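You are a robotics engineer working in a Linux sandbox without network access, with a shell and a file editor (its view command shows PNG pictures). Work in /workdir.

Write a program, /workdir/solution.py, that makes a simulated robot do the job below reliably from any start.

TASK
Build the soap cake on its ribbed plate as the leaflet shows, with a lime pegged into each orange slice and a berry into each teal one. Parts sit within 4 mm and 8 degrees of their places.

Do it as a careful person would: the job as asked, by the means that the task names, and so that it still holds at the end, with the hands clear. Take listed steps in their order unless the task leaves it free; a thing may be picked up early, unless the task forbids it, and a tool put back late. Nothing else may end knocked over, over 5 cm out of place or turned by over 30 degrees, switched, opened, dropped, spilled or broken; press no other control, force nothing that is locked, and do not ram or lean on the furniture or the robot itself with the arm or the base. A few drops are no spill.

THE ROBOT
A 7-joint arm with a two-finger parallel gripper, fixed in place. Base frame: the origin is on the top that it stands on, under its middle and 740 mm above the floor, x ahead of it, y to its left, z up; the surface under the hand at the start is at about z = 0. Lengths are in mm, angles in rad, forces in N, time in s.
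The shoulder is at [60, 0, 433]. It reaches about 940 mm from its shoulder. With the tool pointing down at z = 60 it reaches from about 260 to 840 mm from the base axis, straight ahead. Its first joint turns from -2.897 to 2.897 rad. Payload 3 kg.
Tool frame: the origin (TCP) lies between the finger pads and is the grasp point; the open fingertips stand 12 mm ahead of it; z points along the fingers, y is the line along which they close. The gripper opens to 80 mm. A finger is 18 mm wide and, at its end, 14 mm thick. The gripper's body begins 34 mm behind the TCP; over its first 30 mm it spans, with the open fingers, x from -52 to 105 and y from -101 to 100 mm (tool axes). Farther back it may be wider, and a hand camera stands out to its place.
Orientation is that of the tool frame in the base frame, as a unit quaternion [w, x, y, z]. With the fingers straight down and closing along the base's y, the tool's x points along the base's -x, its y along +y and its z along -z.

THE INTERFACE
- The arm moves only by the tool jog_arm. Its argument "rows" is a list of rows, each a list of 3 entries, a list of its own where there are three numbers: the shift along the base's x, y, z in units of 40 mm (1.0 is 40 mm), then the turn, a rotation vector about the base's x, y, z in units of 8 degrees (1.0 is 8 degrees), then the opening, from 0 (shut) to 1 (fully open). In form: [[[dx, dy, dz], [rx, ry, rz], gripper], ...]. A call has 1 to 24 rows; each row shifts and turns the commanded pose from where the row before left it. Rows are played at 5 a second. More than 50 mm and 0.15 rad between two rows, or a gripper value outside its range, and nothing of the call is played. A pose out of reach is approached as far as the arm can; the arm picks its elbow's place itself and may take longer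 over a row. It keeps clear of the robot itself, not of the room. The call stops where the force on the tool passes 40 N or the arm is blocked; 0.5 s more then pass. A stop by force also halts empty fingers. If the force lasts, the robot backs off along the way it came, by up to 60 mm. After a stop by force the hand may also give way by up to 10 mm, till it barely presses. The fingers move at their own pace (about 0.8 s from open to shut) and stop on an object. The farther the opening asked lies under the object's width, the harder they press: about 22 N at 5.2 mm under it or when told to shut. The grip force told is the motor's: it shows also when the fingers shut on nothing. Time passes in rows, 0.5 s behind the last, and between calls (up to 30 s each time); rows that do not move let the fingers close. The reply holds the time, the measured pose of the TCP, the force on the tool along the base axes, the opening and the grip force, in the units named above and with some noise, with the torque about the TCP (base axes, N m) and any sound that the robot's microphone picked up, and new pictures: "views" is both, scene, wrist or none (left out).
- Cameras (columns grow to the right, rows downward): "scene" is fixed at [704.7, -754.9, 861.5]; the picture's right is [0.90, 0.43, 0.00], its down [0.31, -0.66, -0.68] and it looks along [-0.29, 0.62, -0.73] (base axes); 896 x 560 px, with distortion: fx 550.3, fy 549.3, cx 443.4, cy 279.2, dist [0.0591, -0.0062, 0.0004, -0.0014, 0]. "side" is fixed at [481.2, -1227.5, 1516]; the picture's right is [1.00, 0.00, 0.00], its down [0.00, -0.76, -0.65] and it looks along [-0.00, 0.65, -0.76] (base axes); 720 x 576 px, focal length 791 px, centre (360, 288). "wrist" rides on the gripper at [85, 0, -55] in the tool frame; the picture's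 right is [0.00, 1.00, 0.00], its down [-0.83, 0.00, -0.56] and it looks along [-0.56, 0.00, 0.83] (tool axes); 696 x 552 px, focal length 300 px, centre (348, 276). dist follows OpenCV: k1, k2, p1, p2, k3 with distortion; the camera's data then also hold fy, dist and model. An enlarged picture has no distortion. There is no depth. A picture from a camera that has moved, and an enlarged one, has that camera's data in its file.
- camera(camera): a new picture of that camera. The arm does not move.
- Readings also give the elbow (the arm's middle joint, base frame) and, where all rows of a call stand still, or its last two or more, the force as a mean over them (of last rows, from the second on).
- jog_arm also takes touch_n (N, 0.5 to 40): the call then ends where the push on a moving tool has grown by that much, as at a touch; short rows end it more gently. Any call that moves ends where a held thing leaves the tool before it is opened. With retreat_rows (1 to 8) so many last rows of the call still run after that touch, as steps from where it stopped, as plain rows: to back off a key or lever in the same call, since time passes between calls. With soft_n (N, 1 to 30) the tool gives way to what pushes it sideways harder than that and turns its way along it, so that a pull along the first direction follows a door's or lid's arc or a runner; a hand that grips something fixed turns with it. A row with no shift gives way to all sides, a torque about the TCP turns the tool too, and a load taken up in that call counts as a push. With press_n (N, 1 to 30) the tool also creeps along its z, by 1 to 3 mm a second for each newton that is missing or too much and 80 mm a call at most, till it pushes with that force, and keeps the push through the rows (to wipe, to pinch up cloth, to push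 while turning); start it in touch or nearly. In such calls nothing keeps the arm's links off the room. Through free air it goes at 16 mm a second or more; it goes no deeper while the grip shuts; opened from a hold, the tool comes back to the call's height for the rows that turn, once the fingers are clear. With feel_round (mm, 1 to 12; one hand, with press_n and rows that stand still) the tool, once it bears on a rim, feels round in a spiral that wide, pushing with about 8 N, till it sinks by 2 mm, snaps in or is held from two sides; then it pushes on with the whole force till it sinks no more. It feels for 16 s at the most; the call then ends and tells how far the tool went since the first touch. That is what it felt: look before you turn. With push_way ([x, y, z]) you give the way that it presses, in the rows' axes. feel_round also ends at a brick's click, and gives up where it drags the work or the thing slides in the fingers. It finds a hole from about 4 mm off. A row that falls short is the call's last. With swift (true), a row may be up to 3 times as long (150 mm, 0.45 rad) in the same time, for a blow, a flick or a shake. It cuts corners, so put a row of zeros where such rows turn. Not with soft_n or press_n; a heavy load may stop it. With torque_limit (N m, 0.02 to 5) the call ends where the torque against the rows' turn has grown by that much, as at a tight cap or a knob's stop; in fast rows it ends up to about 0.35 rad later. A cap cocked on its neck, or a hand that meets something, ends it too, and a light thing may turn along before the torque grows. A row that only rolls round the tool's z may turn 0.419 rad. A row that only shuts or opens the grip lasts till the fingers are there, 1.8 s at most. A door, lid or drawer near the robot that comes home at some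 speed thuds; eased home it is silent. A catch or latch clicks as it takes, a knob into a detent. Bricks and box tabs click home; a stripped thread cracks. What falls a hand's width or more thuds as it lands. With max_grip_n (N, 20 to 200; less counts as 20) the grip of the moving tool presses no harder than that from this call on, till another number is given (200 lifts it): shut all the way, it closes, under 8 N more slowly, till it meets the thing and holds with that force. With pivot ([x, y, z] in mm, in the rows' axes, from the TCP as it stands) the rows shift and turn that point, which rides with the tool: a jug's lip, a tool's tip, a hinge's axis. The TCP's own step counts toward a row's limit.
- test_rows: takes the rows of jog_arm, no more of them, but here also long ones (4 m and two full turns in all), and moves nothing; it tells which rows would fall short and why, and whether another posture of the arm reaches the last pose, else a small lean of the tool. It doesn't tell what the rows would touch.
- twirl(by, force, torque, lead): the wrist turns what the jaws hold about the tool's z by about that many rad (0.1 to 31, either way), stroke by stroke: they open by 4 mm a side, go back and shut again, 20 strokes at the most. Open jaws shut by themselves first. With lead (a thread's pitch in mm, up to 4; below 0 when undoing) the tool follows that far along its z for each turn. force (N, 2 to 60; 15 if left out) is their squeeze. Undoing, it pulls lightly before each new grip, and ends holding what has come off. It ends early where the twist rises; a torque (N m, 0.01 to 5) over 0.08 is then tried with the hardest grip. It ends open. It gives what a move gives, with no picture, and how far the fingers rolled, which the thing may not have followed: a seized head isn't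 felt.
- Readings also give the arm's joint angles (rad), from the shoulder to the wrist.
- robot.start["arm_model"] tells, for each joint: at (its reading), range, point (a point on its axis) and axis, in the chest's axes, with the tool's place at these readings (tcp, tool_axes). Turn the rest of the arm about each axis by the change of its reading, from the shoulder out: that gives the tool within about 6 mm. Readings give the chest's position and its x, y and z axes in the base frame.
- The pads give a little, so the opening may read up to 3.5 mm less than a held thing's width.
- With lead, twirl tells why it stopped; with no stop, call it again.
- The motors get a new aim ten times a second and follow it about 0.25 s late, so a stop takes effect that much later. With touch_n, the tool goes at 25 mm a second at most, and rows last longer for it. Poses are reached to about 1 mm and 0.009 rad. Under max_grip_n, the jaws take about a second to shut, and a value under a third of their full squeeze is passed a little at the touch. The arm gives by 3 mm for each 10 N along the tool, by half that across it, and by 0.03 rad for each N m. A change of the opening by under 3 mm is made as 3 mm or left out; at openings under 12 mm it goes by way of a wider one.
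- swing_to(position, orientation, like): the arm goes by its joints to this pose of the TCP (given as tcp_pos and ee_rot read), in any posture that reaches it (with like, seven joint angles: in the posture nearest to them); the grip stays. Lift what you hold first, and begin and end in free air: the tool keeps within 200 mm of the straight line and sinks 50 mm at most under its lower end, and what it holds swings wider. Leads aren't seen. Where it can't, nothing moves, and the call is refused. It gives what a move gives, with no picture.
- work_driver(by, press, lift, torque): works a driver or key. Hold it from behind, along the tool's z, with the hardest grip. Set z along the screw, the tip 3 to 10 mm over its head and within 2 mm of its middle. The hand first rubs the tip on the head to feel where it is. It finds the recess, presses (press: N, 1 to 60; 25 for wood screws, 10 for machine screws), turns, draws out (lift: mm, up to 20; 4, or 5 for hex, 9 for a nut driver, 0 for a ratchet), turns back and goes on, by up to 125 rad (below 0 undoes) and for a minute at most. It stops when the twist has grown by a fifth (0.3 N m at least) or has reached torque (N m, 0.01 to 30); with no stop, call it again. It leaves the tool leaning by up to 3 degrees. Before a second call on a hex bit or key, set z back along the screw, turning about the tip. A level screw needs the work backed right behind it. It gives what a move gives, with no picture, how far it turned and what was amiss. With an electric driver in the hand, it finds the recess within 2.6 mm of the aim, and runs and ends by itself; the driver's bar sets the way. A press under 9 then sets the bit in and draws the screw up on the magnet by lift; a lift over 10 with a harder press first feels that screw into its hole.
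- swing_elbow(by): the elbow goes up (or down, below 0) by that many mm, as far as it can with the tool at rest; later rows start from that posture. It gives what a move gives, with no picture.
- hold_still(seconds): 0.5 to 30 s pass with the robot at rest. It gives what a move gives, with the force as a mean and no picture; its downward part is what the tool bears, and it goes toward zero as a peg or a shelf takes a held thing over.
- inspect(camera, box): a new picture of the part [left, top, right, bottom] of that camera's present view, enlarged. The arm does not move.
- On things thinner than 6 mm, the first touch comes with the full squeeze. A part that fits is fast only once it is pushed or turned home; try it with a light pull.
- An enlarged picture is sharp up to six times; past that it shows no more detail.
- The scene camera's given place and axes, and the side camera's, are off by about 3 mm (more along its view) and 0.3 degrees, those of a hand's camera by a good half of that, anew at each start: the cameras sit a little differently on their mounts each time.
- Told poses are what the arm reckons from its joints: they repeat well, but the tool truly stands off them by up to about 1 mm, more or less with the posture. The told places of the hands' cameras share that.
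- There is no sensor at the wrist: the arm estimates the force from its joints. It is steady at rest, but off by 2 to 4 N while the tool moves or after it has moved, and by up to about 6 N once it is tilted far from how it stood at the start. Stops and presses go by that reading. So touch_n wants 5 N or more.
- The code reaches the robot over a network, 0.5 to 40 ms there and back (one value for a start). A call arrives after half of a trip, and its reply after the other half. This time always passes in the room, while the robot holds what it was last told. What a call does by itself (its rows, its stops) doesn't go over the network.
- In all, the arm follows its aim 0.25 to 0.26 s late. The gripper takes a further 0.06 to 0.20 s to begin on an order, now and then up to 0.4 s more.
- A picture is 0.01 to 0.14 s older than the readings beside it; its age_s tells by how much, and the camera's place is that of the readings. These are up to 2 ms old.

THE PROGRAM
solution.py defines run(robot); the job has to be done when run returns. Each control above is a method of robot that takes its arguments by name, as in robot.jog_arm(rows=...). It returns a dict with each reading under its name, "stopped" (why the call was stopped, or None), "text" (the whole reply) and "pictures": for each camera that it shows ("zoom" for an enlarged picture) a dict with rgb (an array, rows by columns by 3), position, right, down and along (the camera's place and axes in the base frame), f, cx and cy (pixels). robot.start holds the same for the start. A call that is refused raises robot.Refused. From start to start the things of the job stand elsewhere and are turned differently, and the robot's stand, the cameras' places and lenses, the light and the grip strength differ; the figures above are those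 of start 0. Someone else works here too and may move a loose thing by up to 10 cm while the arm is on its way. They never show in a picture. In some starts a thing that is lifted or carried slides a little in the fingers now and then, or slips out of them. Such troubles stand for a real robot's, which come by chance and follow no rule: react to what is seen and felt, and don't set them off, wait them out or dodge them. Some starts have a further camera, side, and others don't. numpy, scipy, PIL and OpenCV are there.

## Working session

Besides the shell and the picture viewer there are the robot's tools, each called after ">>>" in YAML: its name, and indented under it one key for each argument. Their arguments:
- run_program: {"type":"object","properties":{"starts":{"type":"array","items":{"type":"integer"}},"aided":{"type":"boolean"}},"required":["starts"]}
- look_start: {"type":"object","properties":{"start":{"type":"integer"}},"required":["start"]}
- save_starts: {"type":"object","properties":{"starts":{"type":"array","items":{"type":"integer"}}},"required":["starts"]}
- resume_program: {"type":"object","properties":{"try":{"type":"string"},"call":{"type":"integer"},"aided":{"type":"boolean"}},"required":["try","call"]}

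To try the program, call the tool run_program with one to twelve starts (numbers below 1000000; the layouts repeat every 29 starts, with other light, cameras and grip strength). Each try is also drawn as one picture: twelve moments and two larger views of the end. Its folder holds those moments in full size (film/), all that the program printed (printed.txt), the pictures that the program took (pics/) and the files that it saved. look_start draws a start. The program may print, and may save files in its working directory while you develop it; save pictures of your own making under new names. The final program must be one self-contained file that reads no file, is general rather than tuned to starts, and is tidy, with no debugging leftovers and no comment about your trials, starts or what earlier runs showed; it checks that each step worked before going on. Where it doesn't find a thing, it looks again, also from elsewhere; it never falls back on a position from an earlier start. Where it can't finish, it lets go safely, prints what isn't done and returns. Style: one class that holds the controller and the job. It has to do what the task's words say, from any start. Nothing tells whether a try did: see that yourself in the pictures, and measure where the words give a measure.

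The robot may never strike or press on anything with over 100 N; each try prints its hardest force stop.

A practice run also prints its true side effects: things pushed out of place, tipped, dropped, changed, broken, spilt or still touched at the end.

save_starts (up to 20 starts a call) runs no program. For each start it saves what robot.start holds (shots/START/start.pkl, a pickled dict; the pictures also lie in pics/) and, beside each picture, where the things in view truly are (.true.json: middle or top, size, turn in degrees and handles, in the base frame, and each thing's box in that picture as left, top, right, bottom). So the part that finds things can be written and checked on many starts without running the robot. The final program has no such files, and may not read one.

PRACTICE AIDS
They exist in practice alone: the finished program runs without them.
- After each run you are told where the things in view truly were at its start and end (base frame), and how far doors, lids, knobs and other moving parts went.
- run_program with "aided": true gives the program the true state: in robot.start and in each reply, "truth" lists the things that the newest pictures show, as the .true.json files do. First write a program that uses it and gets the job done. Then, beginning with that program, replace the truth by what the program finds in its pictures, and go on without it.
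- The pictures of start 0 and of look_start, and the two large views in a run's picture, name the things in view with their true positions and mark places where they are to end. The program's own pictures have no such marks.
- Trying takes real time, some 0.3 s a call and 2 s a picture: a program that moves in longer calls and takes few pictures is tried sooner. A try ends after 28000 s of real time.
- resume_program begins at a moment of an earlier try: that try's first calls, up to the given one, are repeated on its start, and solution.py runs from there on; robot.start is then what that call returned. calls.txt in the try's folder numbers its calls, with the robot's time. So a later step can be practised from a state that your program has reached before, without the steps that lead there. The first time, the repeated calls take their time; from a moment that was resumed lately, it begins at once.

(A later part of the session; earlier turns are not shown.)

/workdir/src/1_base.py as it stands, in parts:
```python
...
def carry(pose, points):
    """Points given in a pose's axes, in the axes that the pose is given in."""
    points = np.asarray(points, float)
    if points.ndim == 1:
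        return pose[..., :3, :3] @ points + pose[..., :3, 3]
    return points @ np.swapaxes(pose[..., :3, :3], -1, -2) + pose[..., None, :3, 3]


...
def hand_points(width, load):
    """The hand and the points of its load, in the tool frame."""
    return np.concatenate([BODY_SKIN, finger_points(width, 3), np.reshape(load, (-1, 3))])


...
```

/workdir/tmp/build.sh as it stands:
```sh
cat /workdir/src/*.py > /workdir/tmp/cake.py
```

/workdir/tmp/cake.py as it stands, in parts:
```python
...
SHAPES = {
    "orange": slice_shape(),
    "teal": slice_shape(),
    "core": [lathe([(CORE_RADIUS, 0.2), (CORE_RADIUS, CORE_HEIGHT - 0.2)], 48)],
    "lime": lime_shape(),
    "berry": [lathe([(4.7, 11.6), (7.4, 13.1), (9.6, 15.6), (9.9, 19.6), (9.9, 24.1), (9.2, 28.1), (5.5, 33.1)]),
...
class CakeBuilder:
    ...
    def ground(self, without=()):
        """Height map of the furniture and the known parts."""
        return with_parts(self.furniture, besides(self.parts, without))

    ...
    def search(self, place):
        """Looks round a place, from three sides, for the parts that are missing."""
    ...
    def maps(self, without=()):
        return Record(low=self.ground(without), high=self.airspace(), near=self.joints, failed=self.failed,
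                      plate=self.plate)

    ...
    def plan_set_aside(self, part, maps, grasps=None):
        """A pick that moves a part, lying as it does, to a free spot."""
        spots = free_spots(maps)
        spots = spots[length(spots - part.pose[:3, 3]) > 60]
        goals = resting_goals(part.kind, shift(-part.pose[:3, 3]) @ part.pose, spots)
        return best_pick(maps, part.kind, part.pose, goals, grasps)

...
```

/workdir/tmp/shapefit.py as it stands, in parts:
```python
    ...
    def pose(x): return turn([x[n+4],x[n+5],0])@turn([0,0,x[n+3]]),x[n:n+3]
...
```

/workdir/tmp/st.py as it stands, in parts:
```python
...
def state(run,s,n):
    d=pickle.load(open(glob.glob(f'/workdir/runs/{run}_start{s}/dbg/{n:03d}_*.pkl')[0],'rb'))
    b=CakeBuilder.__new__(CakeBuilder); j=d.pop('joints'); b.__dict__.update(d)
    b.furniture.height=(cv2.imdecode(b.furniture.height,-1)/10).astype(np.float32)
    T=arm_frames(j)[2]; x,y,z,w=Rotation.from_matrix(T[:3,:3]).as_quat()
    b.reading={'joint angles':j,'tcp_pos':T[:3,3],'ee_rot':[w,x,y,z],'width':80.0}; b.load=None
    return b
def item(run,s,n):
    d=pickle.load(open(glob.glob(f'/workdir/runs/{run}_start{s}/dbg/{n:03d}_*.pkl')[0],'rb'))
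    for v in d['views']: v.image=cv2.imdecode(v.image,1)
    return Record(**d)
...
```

```bash
cd /workdir/tmp; ls -d ../runs/04*_start{24,53,82,111,140,169,198,227} 2>/dev/null; python lg.py 045 227 -m 30 | cut -c1-200; cat > q5.py <<'EOF'
from st import *
import re
body=SHAPES['lime'][0]
run,s='040',24
for l in open(f'/workdir/runs/{run}_start{s}/log.txt'):
    m=re.search(r'PICK lime \[\s*16[5-7].*#(\d+)',l)
    if m: n=int(m[1]); break
b=state(run,s,n)
part=[p for p in b.parts if p.kind=='lime' and p.pose[0,3]<175][0]
g=b.ground(); o=g.origin
x0,x1,y0,y1=80,380,-150,150
im=cv2.resize(np.clip(g.height[int(x0-o[0]):int(x1-o[0]),int(y0-o[1]):int(y1-o[1])]*5+40,0,255).astype(np.uint8),None,fx=2.5,fy=2.5,interpolation=cv2.INTER_NEAREST); im=cv2.cvtColor(im,cv2.COLOR_GRAY2BGR)
px=lambda q:(int((q[1]-y0)*2.5),int((q[0]-x0)*2.5))
cv2.rectangle(im,px((-197,-128)),px((148,215)),(255,0,0))
cv2.imwrite('m0.png',im)
print(b.plan_set_aside(part,b.maps([part])))
EOF
python q5.py
```

```text
../runs/040_start111
../runs/040_start24
../runs/040_start53
../runs/040_start82
../runs/041_start111
../runs/041_start140
../runs/041_start198
../runs/041_start53
../runs/042_start53
../runs/043_start53
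../runs/045_start227
== 045_start227
   40 REFUSED swing_to it found no way there; nothing moved [1.83, 0.4, -0.87, 2.85, 0.9, 0.77, -1.17] [2.52, 0.69, -1.31, 2.94, 1.35, 0.9, -0.53]
   42 REFUSED swing_to it found no way there; nothing moved [2.12, 0.49, -1.05, 2.9, 1.08, 0.78, -0.82] [2.52, 0.69, -1.31, 2.94, 1.35, 0.9, -0.53]
       (x2 more)
   119 survey 17 plate [268. 190.8] corr [-0.8 1.3 -1.2] gains [1. 1. 1.1]
   119 SEARCH [326. 191. 0.] {'teal': 1}
   143 ### Setback: not found yet: teal.
 143 PICK orange [467.3 531.8 28.8] t0 h2 cost 0.7 w54/80 [478. 528. 37.] lean 0 cam -0 sl 0 -> [324. 191. 25.] t0 l0 1s #18 call 148
   175 descend [335. 187. 53.] lean 0 cam -0 sl 0 to -0.7 short 2.2 err [0.2 0.2] 0.3deg F [ 0.3 -0.4 -0.8] STOP
   179 descend [335. 188. 53.] lean 0 cam -0 sl -0 to -0.7 short 3.0 err [ 0.2 -0.3] 0.3deg F [ 2.5 -0.4 0.1] STOP
 218 PICK orange [284.2 347.7 29.1] t0 h57 cost 0.4 w53/79 [284. 348. 37.] lean 7 cam 7 sl -0 -> [268. 135. 25.] t0 l8 1s #30 call 211
   232 stopped jog_arm stopped in row 5: the held thing left the tool; the commanded pose is now the measured one [1.0, -1.5, 1.8]
   239 SEARCH [284. 348. 96.] {'orange': 1, 'teal': 1}
   278 rec orange [279.8 343.2 29.2] t0 h60 sup 0.88 n3 #32
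   278 rec teal [315.7 632.4 24.4] t16 h-7 sup 0.72 n3 #33
   278 ### Setback: the orange part slipped out of the fingers.
   297 REFUSED swing_to it found no way there; nothing moved [-0.29, -0.46, 1.05, 2.96, 1.06, 0.77, -2.57] [-0.3, -0.56, 1.21, 2.96, 1.11, 0.74, -1.5]
   298 REFUSED swing_to it found no way there; nothing moved [-0.27, -0.49, 1.11, 2.96, 1.07, 0.73, -2.02] [-0.3, -0.56, 1.21, 2.96, 1.11, 0.74, -1.5]
       (x13 more)
 343 PICK orange [205.1 355.8 29.2] t0 h-180 cost 2.2 w54/80 [196. 351. 37.] lean 15 cam 15 sl 0 -> [212. 191. 25.] t0 l15 2s #41 call 322
   394 rec orange [292.5 461.3 29.4] t0 h-90 sup 0.92 n3 #45
 394 PICK orange [292.5 461.3 29.4] t0 h-90 cost 2.1 w54/80 [297. 452. 37.] lean 15 cam 15 sl -0 -> [212. 191. 25.] t0 l15 1s #46 call 359
   445 rec orange [292.2 462. 29.4] t0 h-90 sup 0.93 n3 #50
 445 PICK orange [292.2 462. 29.4] t0 h-90 cost 2.1 w54/80 [297. 453. 37.] lean 15 cam 15 sl -0 -> [212. 191. 25.] t0 l15 1s #51 call 396
   464 stopped jog_arm stopped in row 5: the held thing left the tool; the commanded pose is now the measured one [0.6, -0.8, 1.0]
   470 SEARCH [297. 453. 87.] {'orange': 1}
   476 REFUSED swing_to it found no way there; nothing moved [1.68, 0.35, -0.64, 2.23, 0.37, 1.11, 0.87] [2.53, 0.74, -1.52, 2.11, 0.77, 1.16, 1.81]
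   478 REFUSED swing_to it found no way there; nothing moved [2.08, 0.52, -1.05, 2.17, 0.55, 1.13, 1.36] [2.53, 0.74, -1.52, 2.11, 0.77, 1.16, 1.81]
       (x2 more)
   507 rec orange [291.9 461.8 29.6] t0 h-91 sup 0.82 n3 #53
   507 ### Setback: the orange part slipped out of the fingers.
... 16 more; last:    1488 ### Not done: teal, core, lime, lime, lime, lime, berry, berry, berry, berry, cream
None
```

View /workdir/tmp/m0.png

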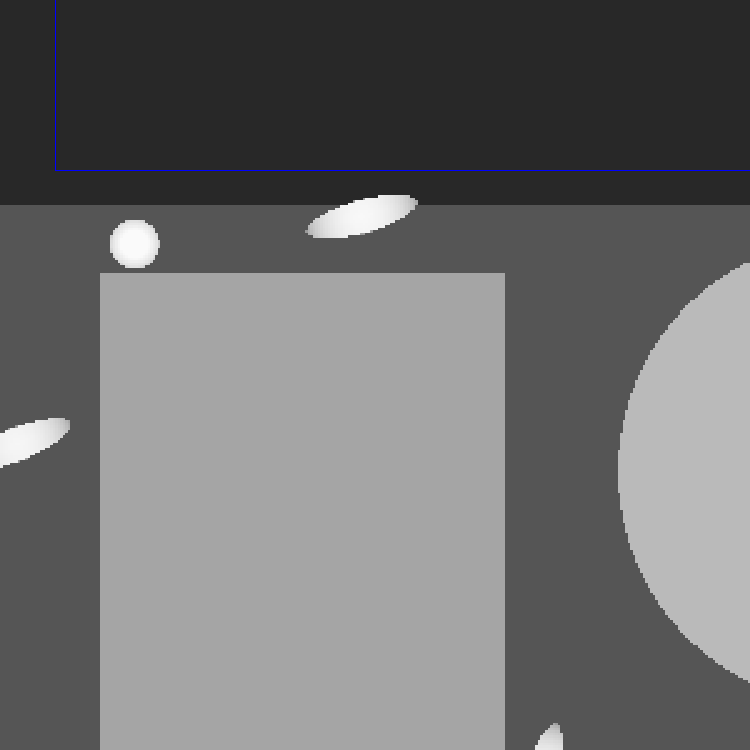

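```bash
cd /workdir; for s in 229 230 231 232 233 237 238 239 240; do echo "== $s"; grep -E "###|test_rows|stopped|STOP" runs/047_start$s/log.txt | sed 's/  */ /g' | cut -c1-170; done; python tmp/lg.py 045 221 -a 540 600 | cut -c1-220
```

```text
== 229
 193 descend [426. 126. 53.] lean 12 cam 12 sl 0 to -0.7 short 0.5 err [0.2 0.3] 0.2deg F [ 0. -0.2 0.9] STOP
 227 descend [506. 47. 54.] lean 1 cam 0 sl -1 to -0.7 short 1.7 err [-0. 0.4] 0.3deg F [-1.8 -1.7 0.6] STOP
 230 descend [507. 47. 54.] lean 1 cam 1 sl -0 to -0.7 short 2.4 err [-0.8 -0.1] 0.3deg F [-1.7 -1.1 0.7] STOP
 235 descend [506. 46. 54.] lean 1 cam 1 sl -1 to -0.7 short 0.5 err [-0.3 0.5] 0.4deg F [-0.7 -0.7 1. ] STOP
 266 descend [506. 126. 53.] lean 0 cam -0 sl 0 to -0.7 short 2.5 err [-0. 0.5] 0.3deg F [-2.1 -0.7 1.1] STOP
 269 descend [506. 127. 53.] lean 0 cam 0 sl 0 to -0.7 short 2.7 err [ 0.5 -1.1] 0.3deg F [-1.1 -1.1 1. ] STOP
 273 descend [507. 126. 53.] lean 0 cam 0 sl 0 to -0.7 short 3.3 err [-0.1 0. ] 0.3deg F [-1.2 -1.1 1.3] STOP
 310 descend [427. 47. 53.] lean 0 cam 0 sl 0 to -0.7 short 0.3 err [-0.3 0.8] 0.5deg F [ 0.2 0. -0.1] STOP
 364 ### Setback: the teal part slid in the fingers.
 414 descend [466. 142. 54.] lean 1 cam 0 sl 1 to -0.7 short 2.0 err [ 0.5 -0. ] 0.2deg F [-2.2 -1.3 1.8] STOP
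 494 descend [466. 31. 62.] lean 1 cam 1 sl -0 to -0.7 short 0.4 err [ 0.6 -0.5] 0.2deg F [-0.7 -0.7 1.4] STOP
 530 stopped jog_arm stopped in row 4: the held thing left the tool; the commanded pose is now the measured one [0.1, 0.3, -1.4]
 568 ### Setback: the core part slipped out of the fingers.
 657 descend [508. 129. 86.] lean 2 cam 2 sl 1 to -0.7 short 0.3 err [-0. 0.6] 0.3deg F [-0.8 -0.7 2.5] STOP
 729 descend [508. 43. 86.] lean 5 cam 5 sl 1 to -0.7 short -0.2 err [-0. -0.2] 0.3deg F [-1. -1.3 1.2] STOP
 854 descend [407. 87. 81.] lean 1 cam 1 sl 0 to 0.6 short 0.6 err [0.3 0.2] 0.3deg F [-0.9 0.2 1.4] STOP
 896 descend [467. 28. 79.] lean 0 cam -0 sl -0 to -0.7 short 0.4 err [ 0.2 -0.6] 0.4deg F [-0.1 -0.3 1.9] STOP
 912 test_rows would fall short: row 1, 2, 3 (row 1: the arm would meet the robot's body; short by 17.0 mm and 0.0 rad; another posture of the arm reaches the last pose)
 912 ### Setback: the arm cannot go straight down here.
 973 ### Setback: the fingers missed the berry part.
 1142 descend [467. 87. 95.] lean 1 cam -0 sl 0 to -0.7 short 0.5 err [ 0.2 -0.6] 0.4deg F [-1.1 -2. 2.2] STOP
 1160 ### The cake is complete.
== 230
 234 descend [426. 126. 53.] lean 0 cam 0 sl 0 to -0.7 short 0.7 err [-0.1 0.1] 0.5deg F [1.1 0.4 2. ] STOP
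 268 descend [426. 47. 53.] lean 0 cam 0 sl -0 to -0.7 short 0.9 err [-0.1 -0.1] 0.2deg F [1.2 1.4 1.9] STOP
 438 descend [409. 86. 62.] lean 1 cam 1 sl -0 to -0.7 short 0.9 err [ 1.1 -0.2] 0.4deg F [ 0.1 0.7 -0.2] STOP
 699 descend [424. 46. 87.] lean 3 cam 2 sl 1 to -0.7 short 0.9 err [0.3 0.1] 0.3deg F [0.9 0.8 2.4] STOP
 736 descend [508. 43. 89.] lean 28 cam 28 sl -1 to -0.7 short 0.9 err [0.4 0. ] 0.5deg F [-0.1 1.3 0.5] STOP
 804 test_rows would fall short: row 1, 2, 3 (row 1: the arm would meet the robot's body; short by 5.0 mm and 0.0 rad; another posture of the arm reaches the last pose)
 804 ### Setback: the arm cannot go straight down here.
 809 test_rows would fall short: row 2, 3 (row 2: the arm would meet the robot's body; short by 28.0 mm and 0.0 rad; another posture of the arm reaches the last pose)
 809 ### Setback: the arm cannot go straight down here.
 954 descend [465. 145. 82.] lean 0 cam -0 sl 0 to -0.7 short 0.6 err [0.7 0.1] 0.4deg F [2.6 1.8 1.4] STOP
 1035 descend [408. 87. 81.] lean 7 cam 7 sl 0 to -0.7 short 0.3 err [ 0.7 -0. ] 0.2deg F [2.2 0.3 0.3] STOP
 1103 ### The cake is complete.
== 231
 388 descend [546. 230. 66.] lean 46 cam 46 sl -0 to -0.7 short 1.0 err [ 0.2 -0.1] 0.5deg F [-1.5 -2. -0.2] STOP
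 449 descend [503. 248. 61.] lean 19 cam 19 sl -0 to -0.7 short 0.1 err [-0. -0.3] 0.2deg F [0.3 0.1 0. ] STOP
 481 ### Setback: the teal part does not show where it was.
 516 descend [557. 193. 62.] lean 1 cam 1 sl 0 to -0.7 short 0.2 err [0.2 0.2] 0.1deg F [ 0. -1.3 0.1] STOP
 554 descend [445. 193. 61.] lean 0 cam 0 sl -0 to -0.7 short 0.2 err [ 0.1 -0.3] 0.3deg F [-0.7 -1.2 0.4] STOP
 638 descend [501. 193. 79.] lean 1 cam 1 sl 0 to -0.7 short 0.8 err [ 0.1 -0.2] 0.3deg F [ 0.4 -3.1 0.4] STOP
 733 test_rows would fall short: row 2, 3 (row 2: the arm would meet the robot's body; short by 26.0 mm and 0.0 rad; no clear posture reaches the last pose from here; it 
 733 ### Setback: the arm cannot go straight down here.
 1098 descend [501. 193. 96.] lean 0 cam -0 sl 0 to 0.1 short 0.5 err [1. 0.4] 0.3deg F [ 1.1 -1.3 0.8] STOP
 1116 ### The cake is complete.
== 232
 194 descend [520. -61. 53.] lean 0 cam 0 sl 0 to -0.7 short 0.2 err [ 0.4 -0.1] 0.3deg F [2.2 0.8 0.8] STOP
 392 descend [ 536. -100. 53.] lean 7 cam -7 sl 0 to -0.7 short 0.3 err [-0.6 0.1] 0.4deg F [ 1.5 1. -0.8] STOP
 481 descend [ 481. -101. 80.] lean 0 cam 0 sl 0 to -0.7 short 0.6 err [0.2 0.6] 0.1deg F [ 2.9 -0.2 0.8] STOP
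 717 descend [ 423. -101. 83.] lean 1 cam 1 sl 0 to -0.7 short 0.8 err [0. 0.] 0.3deg F [3.3 1.2 1.8] STOP
 860 ### The cake is complete.
== 233
 204 descend [416. 127. 62.] lean 37 cam 37 sl -1 to -0.7 short 0.7 err [ 1.5 -0.4] 0.3deg F [-1.5 1.6 0.7] STOP
 234 descend [515. 128. 54.] lean 8 cam -8 sl 0 to -0.7 short 2.6 err [0.5 0.8] 0.2deg F [-1.1 0.4 0.1] STOP
 393 descend [464. 30. 54.] lean 0 cam -0 sl -0 to -0.7 short -0.2 err [-0.2 0.2] 0.3deg F [-1.1 -2.5 1. ] STOP
 486 descend [465. 85. 80.] lean 0 cam -0 sl 0 to -0.7 short 0.2 err [-0.3 0.5] 0.5deg F [-2.4 0. -1.4] STOP
 581 test_rows would fall short: row 3 (row 3: the arm would meet the robot's body; short by 11.0 mm and 0.0 rad; no clear posture reaches the last pose from here; it doe
 581 ### Setback: the arm cannot go straight down here.
 1004 ### The cake is complete.
== 237
 146 ### Setback: not found yet: lime.
 213 descend [461. 82. 53.] lean 4 cam 4 sl -0 to -0.7 short 0.4 err [0.9 0. ] 0.3deg F [0.7 0.8 0.2] STOP
 278 descend [461. 161. 53.] lean 0 cam 0 sl 0 to -0.7 short 0.5 err [-0. 0.3] 0.4deg F [-1.4 0.3 0. ] STOP
 445 descend [444. 119. 64.] lean 2 cam 2 sl 0 to -0.7 short 0.7 err [-0.3 0.1] 0.3deg F [0.4 0.9 0.8] STOP
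 628 ### Setback: not found yet: lime.
 876 descend [502. 65. 80.] lean 21 cam 21 sl 0 to 0.3 short 2.4 err [ 0.7 -0.1] 0.4deg F [ 0.2 0.7 -0.2] STOP
 943 ### The cake is complete.
== 238
 152 descend to 0.0 short 4.4 err [0.6 0.4] 0.7deg F [ 1.9 -1.6 2.7] STOP
 187 ### Setback: the fingers missed the orange part.
 218 descend [507. 47. 53.] lean 19 cam 19 sl -0 to -0.7 short 1.4 err [ 0. -0.4] 0.3deg F [ 0.2 0.8 -0.2] STOP
 249 descend [427. 125. 53.] lean 1 cam 1 sl 0 to -0.7 short 0.0 err [0. 0.1] 0.1deg F [0. 0.2 0.6] STOP
 280 descend [506. 125. 53.] lean 1 cam 1 sl -0 to -0.7 short 0.2 err [0.3 0.2] 0.2deg F [-0.2 -0.8 0.4] STOP
 312 descend [427. 47. 53.] lean 1 cam 0 sl 1 to -0.7 short 0.4 err [-0.6 -0. ] 0.4deg F [-1.6 0.3 2. ] STOP
 365 descend [465. 30. 58.] lean 8 cam 8 sl -0 to -0.7 short 0.3 err [-0.2 0.1] 0.5deg F [ 0.1 -0.6 0.1] STOP
 432 descend [411. 86. 52.] lean 1 cam 1 sl 0 to -0.7 short 0.4 err [-0.3 0. ] 0.3deg F [-0.8 -0.6 2. ] STOP
 534 descend [522. 86. 52.] lean 1 cam 1 sl 0 to -0.7 short 0.2 err [-0.2 0.2] 0.2deg F [ 0.6 -0.4 2. ] STOP
 585 descend [467. 86. 80.] lean 0 cam 0 sl 0 to -0.7 short 0.7 err [ 0.6 -0.1] 0.4deg F [-2.2 0.1 1.6] STOP
 639 descend [510. 128. 84.] lean 15 cam 15 sl -1 to -0.7 short 2.0 err [ 0.5 -0. ] 0.4deg F [-0.2 0.2 0.9] STOP
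 718 descend [510. 43. 84.] lean 23 cam 23 sl 0 to -0.7 short 0.2 err [ 0.6 -0.1] 0.2deg F [-0.8 -1.6 2.5] STOP
 744 stopped jog_arm stopped in row 2: the arm was blocked (arm near the robot's body); the commanded pose is now the measured one [-0.5, 0.3, 0.1]
 748 ### Setback: stopped in row 2: the arm was blocked (arm near the robot's body); the commanded pose is now the measured one.
 787 ### Setback: the lime part slid in the fingers.
 1006 descend [466. 144. 83.] lean 1 cam 1 sl 0 to -0.7 short 0.0 err [-0.3 -0.4] 0.1deg F [ 0.5 -0.4 1.8] STOP
 1091 descend [467. 85. 95.] lean 0 cam 0 sl -0 to 0.6 short 1.2 err [0. 0.] 0.2deg F [-0.8 -1.1 0.6] STOP
 1111 ### The cake is complete.
== 239
 218 descend [ 325. -311. 53.] lean 1 cam 1 sl 0 to -0.7 short 1.2 err [0.4 0.2] 0.1deg F [-1.6 1.3 0.6] STOP
 319 descend [ 270. -367. 53.] lean 16 cam 16 sl -0 to -0.7 short 1.1 err [-0. -0.1] 0.4deg F [-0.5 0.2 0.6] STOP
 427 descend [ 228. -273. 65.] lean 12 cam 12 sl -0 to -0.7 short -0.0 err [ 0.8 -0.2] 0.4deg F [-1.3 0.8 -1.2] STOP
 469 descend [ 308. -272. 60.] lean 4 cam 4 sl -0 to -0.7 short 2.3 err [0.4 0.1] 0.2deg F [-1.7 0.7 -0.6] STOP
 532 descend [344. 69. 33.] lean 19 cam 19 sl -0 to -0.7 short -0.6 err [ 0.7 -0.4] 0.3deg F [-2.4 -0.4 -1.2] STOP
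 584 descend [ 308. -351. 53.] lean 1 cam 1 sl 1 to -0.7 short 2.0 err [-0. -0.3] 0.4deg F [-0.6 -0.1 0.8] STOP
 587 descend [ 309. -351. 53.] lean 1 cam 1 sl 1 to -0.7 short 1.8 err [-1. 0.2] 0.5deg F [-2.4 0.9 0. ] STOP
 591 descend [ 308. -353. 53.] lean 2 cam 1 sl 1 to -0.7 short 2.5 err [0.7 1.1] 0.5deg F [-0.7 0.5 -0.2] STOP
 594 descend [ 307. -351. 53.] lean 2 cam 2 sl 1 to -0.7 short 1.9 err [ 0.7 -0.4] 0.4deg F [-1.8 -0.1 -1.6] STOP
 598 descend [ 309. -353. 53.] lean 2 cam 2 sl 1 to -0.7 short 2.7 err [-1. 1.1] 0.2deg F [-0.3 0.8 -0.2] STOP
 652 descend [ 269. -310. 86.] lean 0 cam 0 sl 0 to -0.7 short -0.0 err [ 0.3 -0.2] 0.0deg F [-1. 0.3 0.4] STOP
 976 descend [ 229. -270. 81.] lean 7 cam 7 sl -0 to -0.7 short -0.2 err [-0.3 -0.3] 0.3deg F [-0.7 0.7 0.9] STOP
 1047 ### The cake is complete.
== 240
 179 descend [425. 47. 52.] lean 1 cam 0 sl -0 to -0.7 short 0.7 err [ 0.2 -0.5] 0.4deg F [-0.4 -1.4 1.7] STOP
 247 descend [504. 46. 52.] lean 0 cam -0 sl 0 to -0.7 short 0.4 err [0.6 0.8] 0.4deg F [-0.4 -1. 0. ] STOP
 341 descend [464. 142. 53.] lean 1 cam 1 sl -0 to -0.7 short 0.4 err [ 0.1 -0. ] 0.2deg F [ 0.1 -0.3 1.5] STOP
 376 descend [409. 86. 53.] lean 0 cam 0 sl 0 to -0.7 short 0.5 err [ 0.8 -0.2] 0.4deg F [-1. -1.8 0.8] STOP
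 550 ### Setback: the lime part slid in the fingers.
 567 descend [666. 168. 50.] lean 0 cam 0 sl -0 to -0.7 short 7.3 err [1. 0.2] 0.5deg F [-0.2 -1.4 0.8] STOP
 614 ### Setback: the lime part slid in the fingers.
 661 stopped jog_arm stopped in row 4: the held thing left the tool; the commanded pose is now the measured one [-0.2, -2.3, 1.1]
 700 ### Setback: the lime part slipped out of the fingers.
 725 ### Setback: the lime part slid in the fingers.
 791 ### Setback: the lime part slid in the fingers.
 797 stopped swing_to the held thing left the tool; the commanded pose is now the measured one [0.2, -0.3, 1.6]
 838 ### Setback: the lime part slipped out of the fingers.
 1112 descend [407. 86. 81.] lean 8 cam 8 sl -0 to -0.7 short 0.2 err [-0.3 0.3] 0.1deg F [-1.2 -1.5 1.3] STOP
 1229 descend [464. 88. 96.] lean 0 cam -0 sl -0 to -0.7 short 0.9 err [-0. 0.6] 0.2deg F [ 0.1 -1.2 0.5] STOP
 1249 ### The cake is complete.
 543 hole measure_holes #76 [-0.1 -0.1 -0.4]
 543 hole measure_holes #77 [-0.1 -0.1 -0.4]
 543 hole measure_holes #78 [-0.1 -0. -0.4]
 543 hole measure_holes #79 [-0.1 -0.1 -0.5]
 543 hole measure_holes #80 [-0. -0.1 -0.4]
 543 hole measure_holes #81 [-0.1 -0.1 -0.4]
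 543 hole measure_holes #82 [-0. -0.1 -0.4]
 543 hole measure_holes #83 [-0.1 -0.1 -0.3]
 543 hole measure_holes #84 [-0.3 0.2 -0.1]
 543 PICK lime [ 454.8 -159.7 16.9] t95 h105 cost 1.9 w46/60 [ 448. -156. 23.] lean 3 cam -3 sl 0 -> [555. 270. 18.] t94 l3 8s #85 call 439
 558 fit reach_for lime #86 d [-0.6 0.4 0.1] r [-0. -0. -0.1] sup 1.09
 565 descend to 0.0 short -0.5 err [0.4 0.4] 0.3deg F [0.3 1.1 0.3]
 567 closed 45.8 23.7
 570 fit check_load lime #87 d [-0.2 0.1 0.3] r [-0.3 -0.4 -0. ] sup 0.94
 570 stopped swing_to the held thing left the tool; the commanded pose is now the measured one [4.3, 33.6, 0.3]
 577 SEARCH [524. -60. 99.] {'lime': 1}
```

```bash
cd /workdir/tmp; python lg.py 045 221 -a 570 640 | cut -c1-200; cat > q6.py <<'EOF'
from st import *
b=state('045',221,85)
d=item('045',221,87); T=d.views[0].tool; print(T)
g=b.ground(); o=g.origin
x0,x1,y0,y1=250,850,-350,350
im=np.clip(g.height[int(x0-o[0]):int(x1-o[0]),int(y0-o[1]):int(y1-o[1])]*2+40,0,255).astype(np.uint8); im=cv2.cvtColor(im,cv2.COLOR_GRAY2BGR)
px=lambda q:(int((q[1]-y0)),int((q[0]-x0)))
for q in carry(T,hand_points(46,[])): cv2.circle(im,px(q),1,(0,160,255),-1)
cv2.circle(im,px((524,-60)),4,(0,0,255),-1)
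cv2.imwrite('m0.png',im)
EOF
python q6.py
```

```text
 570 fit check_load lime #87 d [-0.2 0.1 0.3] r [-0.3 -0.4 -0. ] sup 0.94
 570 stopped swing_to the held thing left the tool; the commanded pose is now the measured one [4.3, 33.6, 0.3]
 577 SEARCH [524. -60. 99.] {'lime': 1}
 601 rec lime [653.7 66.1 16.8] t91 h125 sup 0.96 n3 #88
 601 ### Setback: the lime part slipped out of the fingers.
 601 INSPECT
 616 hole measure_holes #89 [-0. 0. -0.6]
 616 hole measure_holes #90 [-0. 0. -0.6]
 616 hole measure_holes #91 [-0. -0. -0.5]
 616 hole measure_holes #92 [-0. 0. -0.5]
 616 hole measure_holes #93 [-0. -0. -0.6]
 616 hole measure_holes #94 [-0. 0. -0.6]
 616 hole measure_holes #95 [-0.1 -0. -0.6]
 616 hole measure_holes #96 [ 0. -0. -0.6]
 616 hole measure_holes #97 [-0. 0. -0.6]
 616 PICK lime [653.7 66.1 16.8] t91 h125 cost 1.7 w32/46 [656. 65. 24.] lean 3 cam 1 sl -3 -> [626. 257. 18.] t94 l8 8s #98 call 490
 631 fit reach_for lime #99 d [0.1 0.3 0. ] r [ 0. -0. -0.1] sup 1.01
 638 descend to 0.0 short 0.0 err [-0.7 0.3] 0.1deg F [-0.8 1.5 2.3]
 640 closed 31.3 23.4
[[  -0.84    0.54    0.03  447.48]
 [   0.54    0.84   -0.03 -154.66]
 [  -0.04   -0.01   -1.    102.19]
 [   0.      0.      0.      1.  ]]
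```

View /workdir/tmp/m0.png

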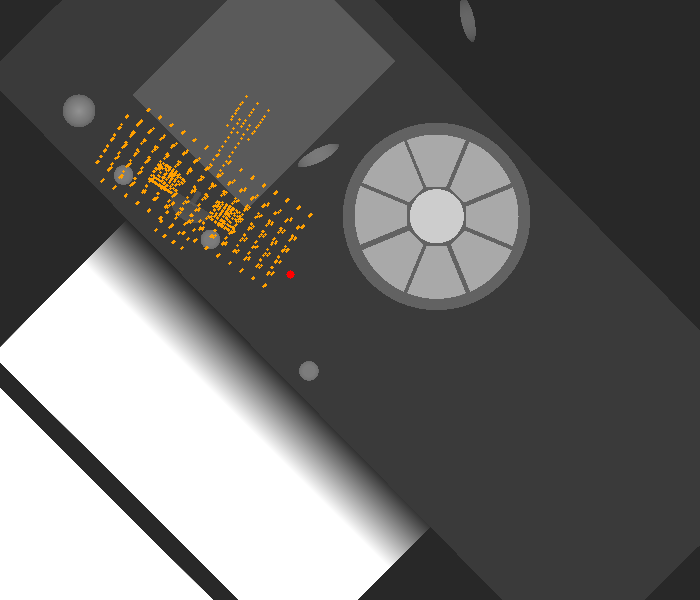

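```bash
cd /workdir; sh tmp/build.sh; python tmp/lint.py; cat solution.py; df -h . | tail -1; du -sh runs
```

```text
unused ['run', '__init__']
1869 lines
import sys; sys.path.insert(0,'/workdir/tmp')
from dev_run import run
/dev/vda        252G   16G   66G  20% /
15G	runs
```

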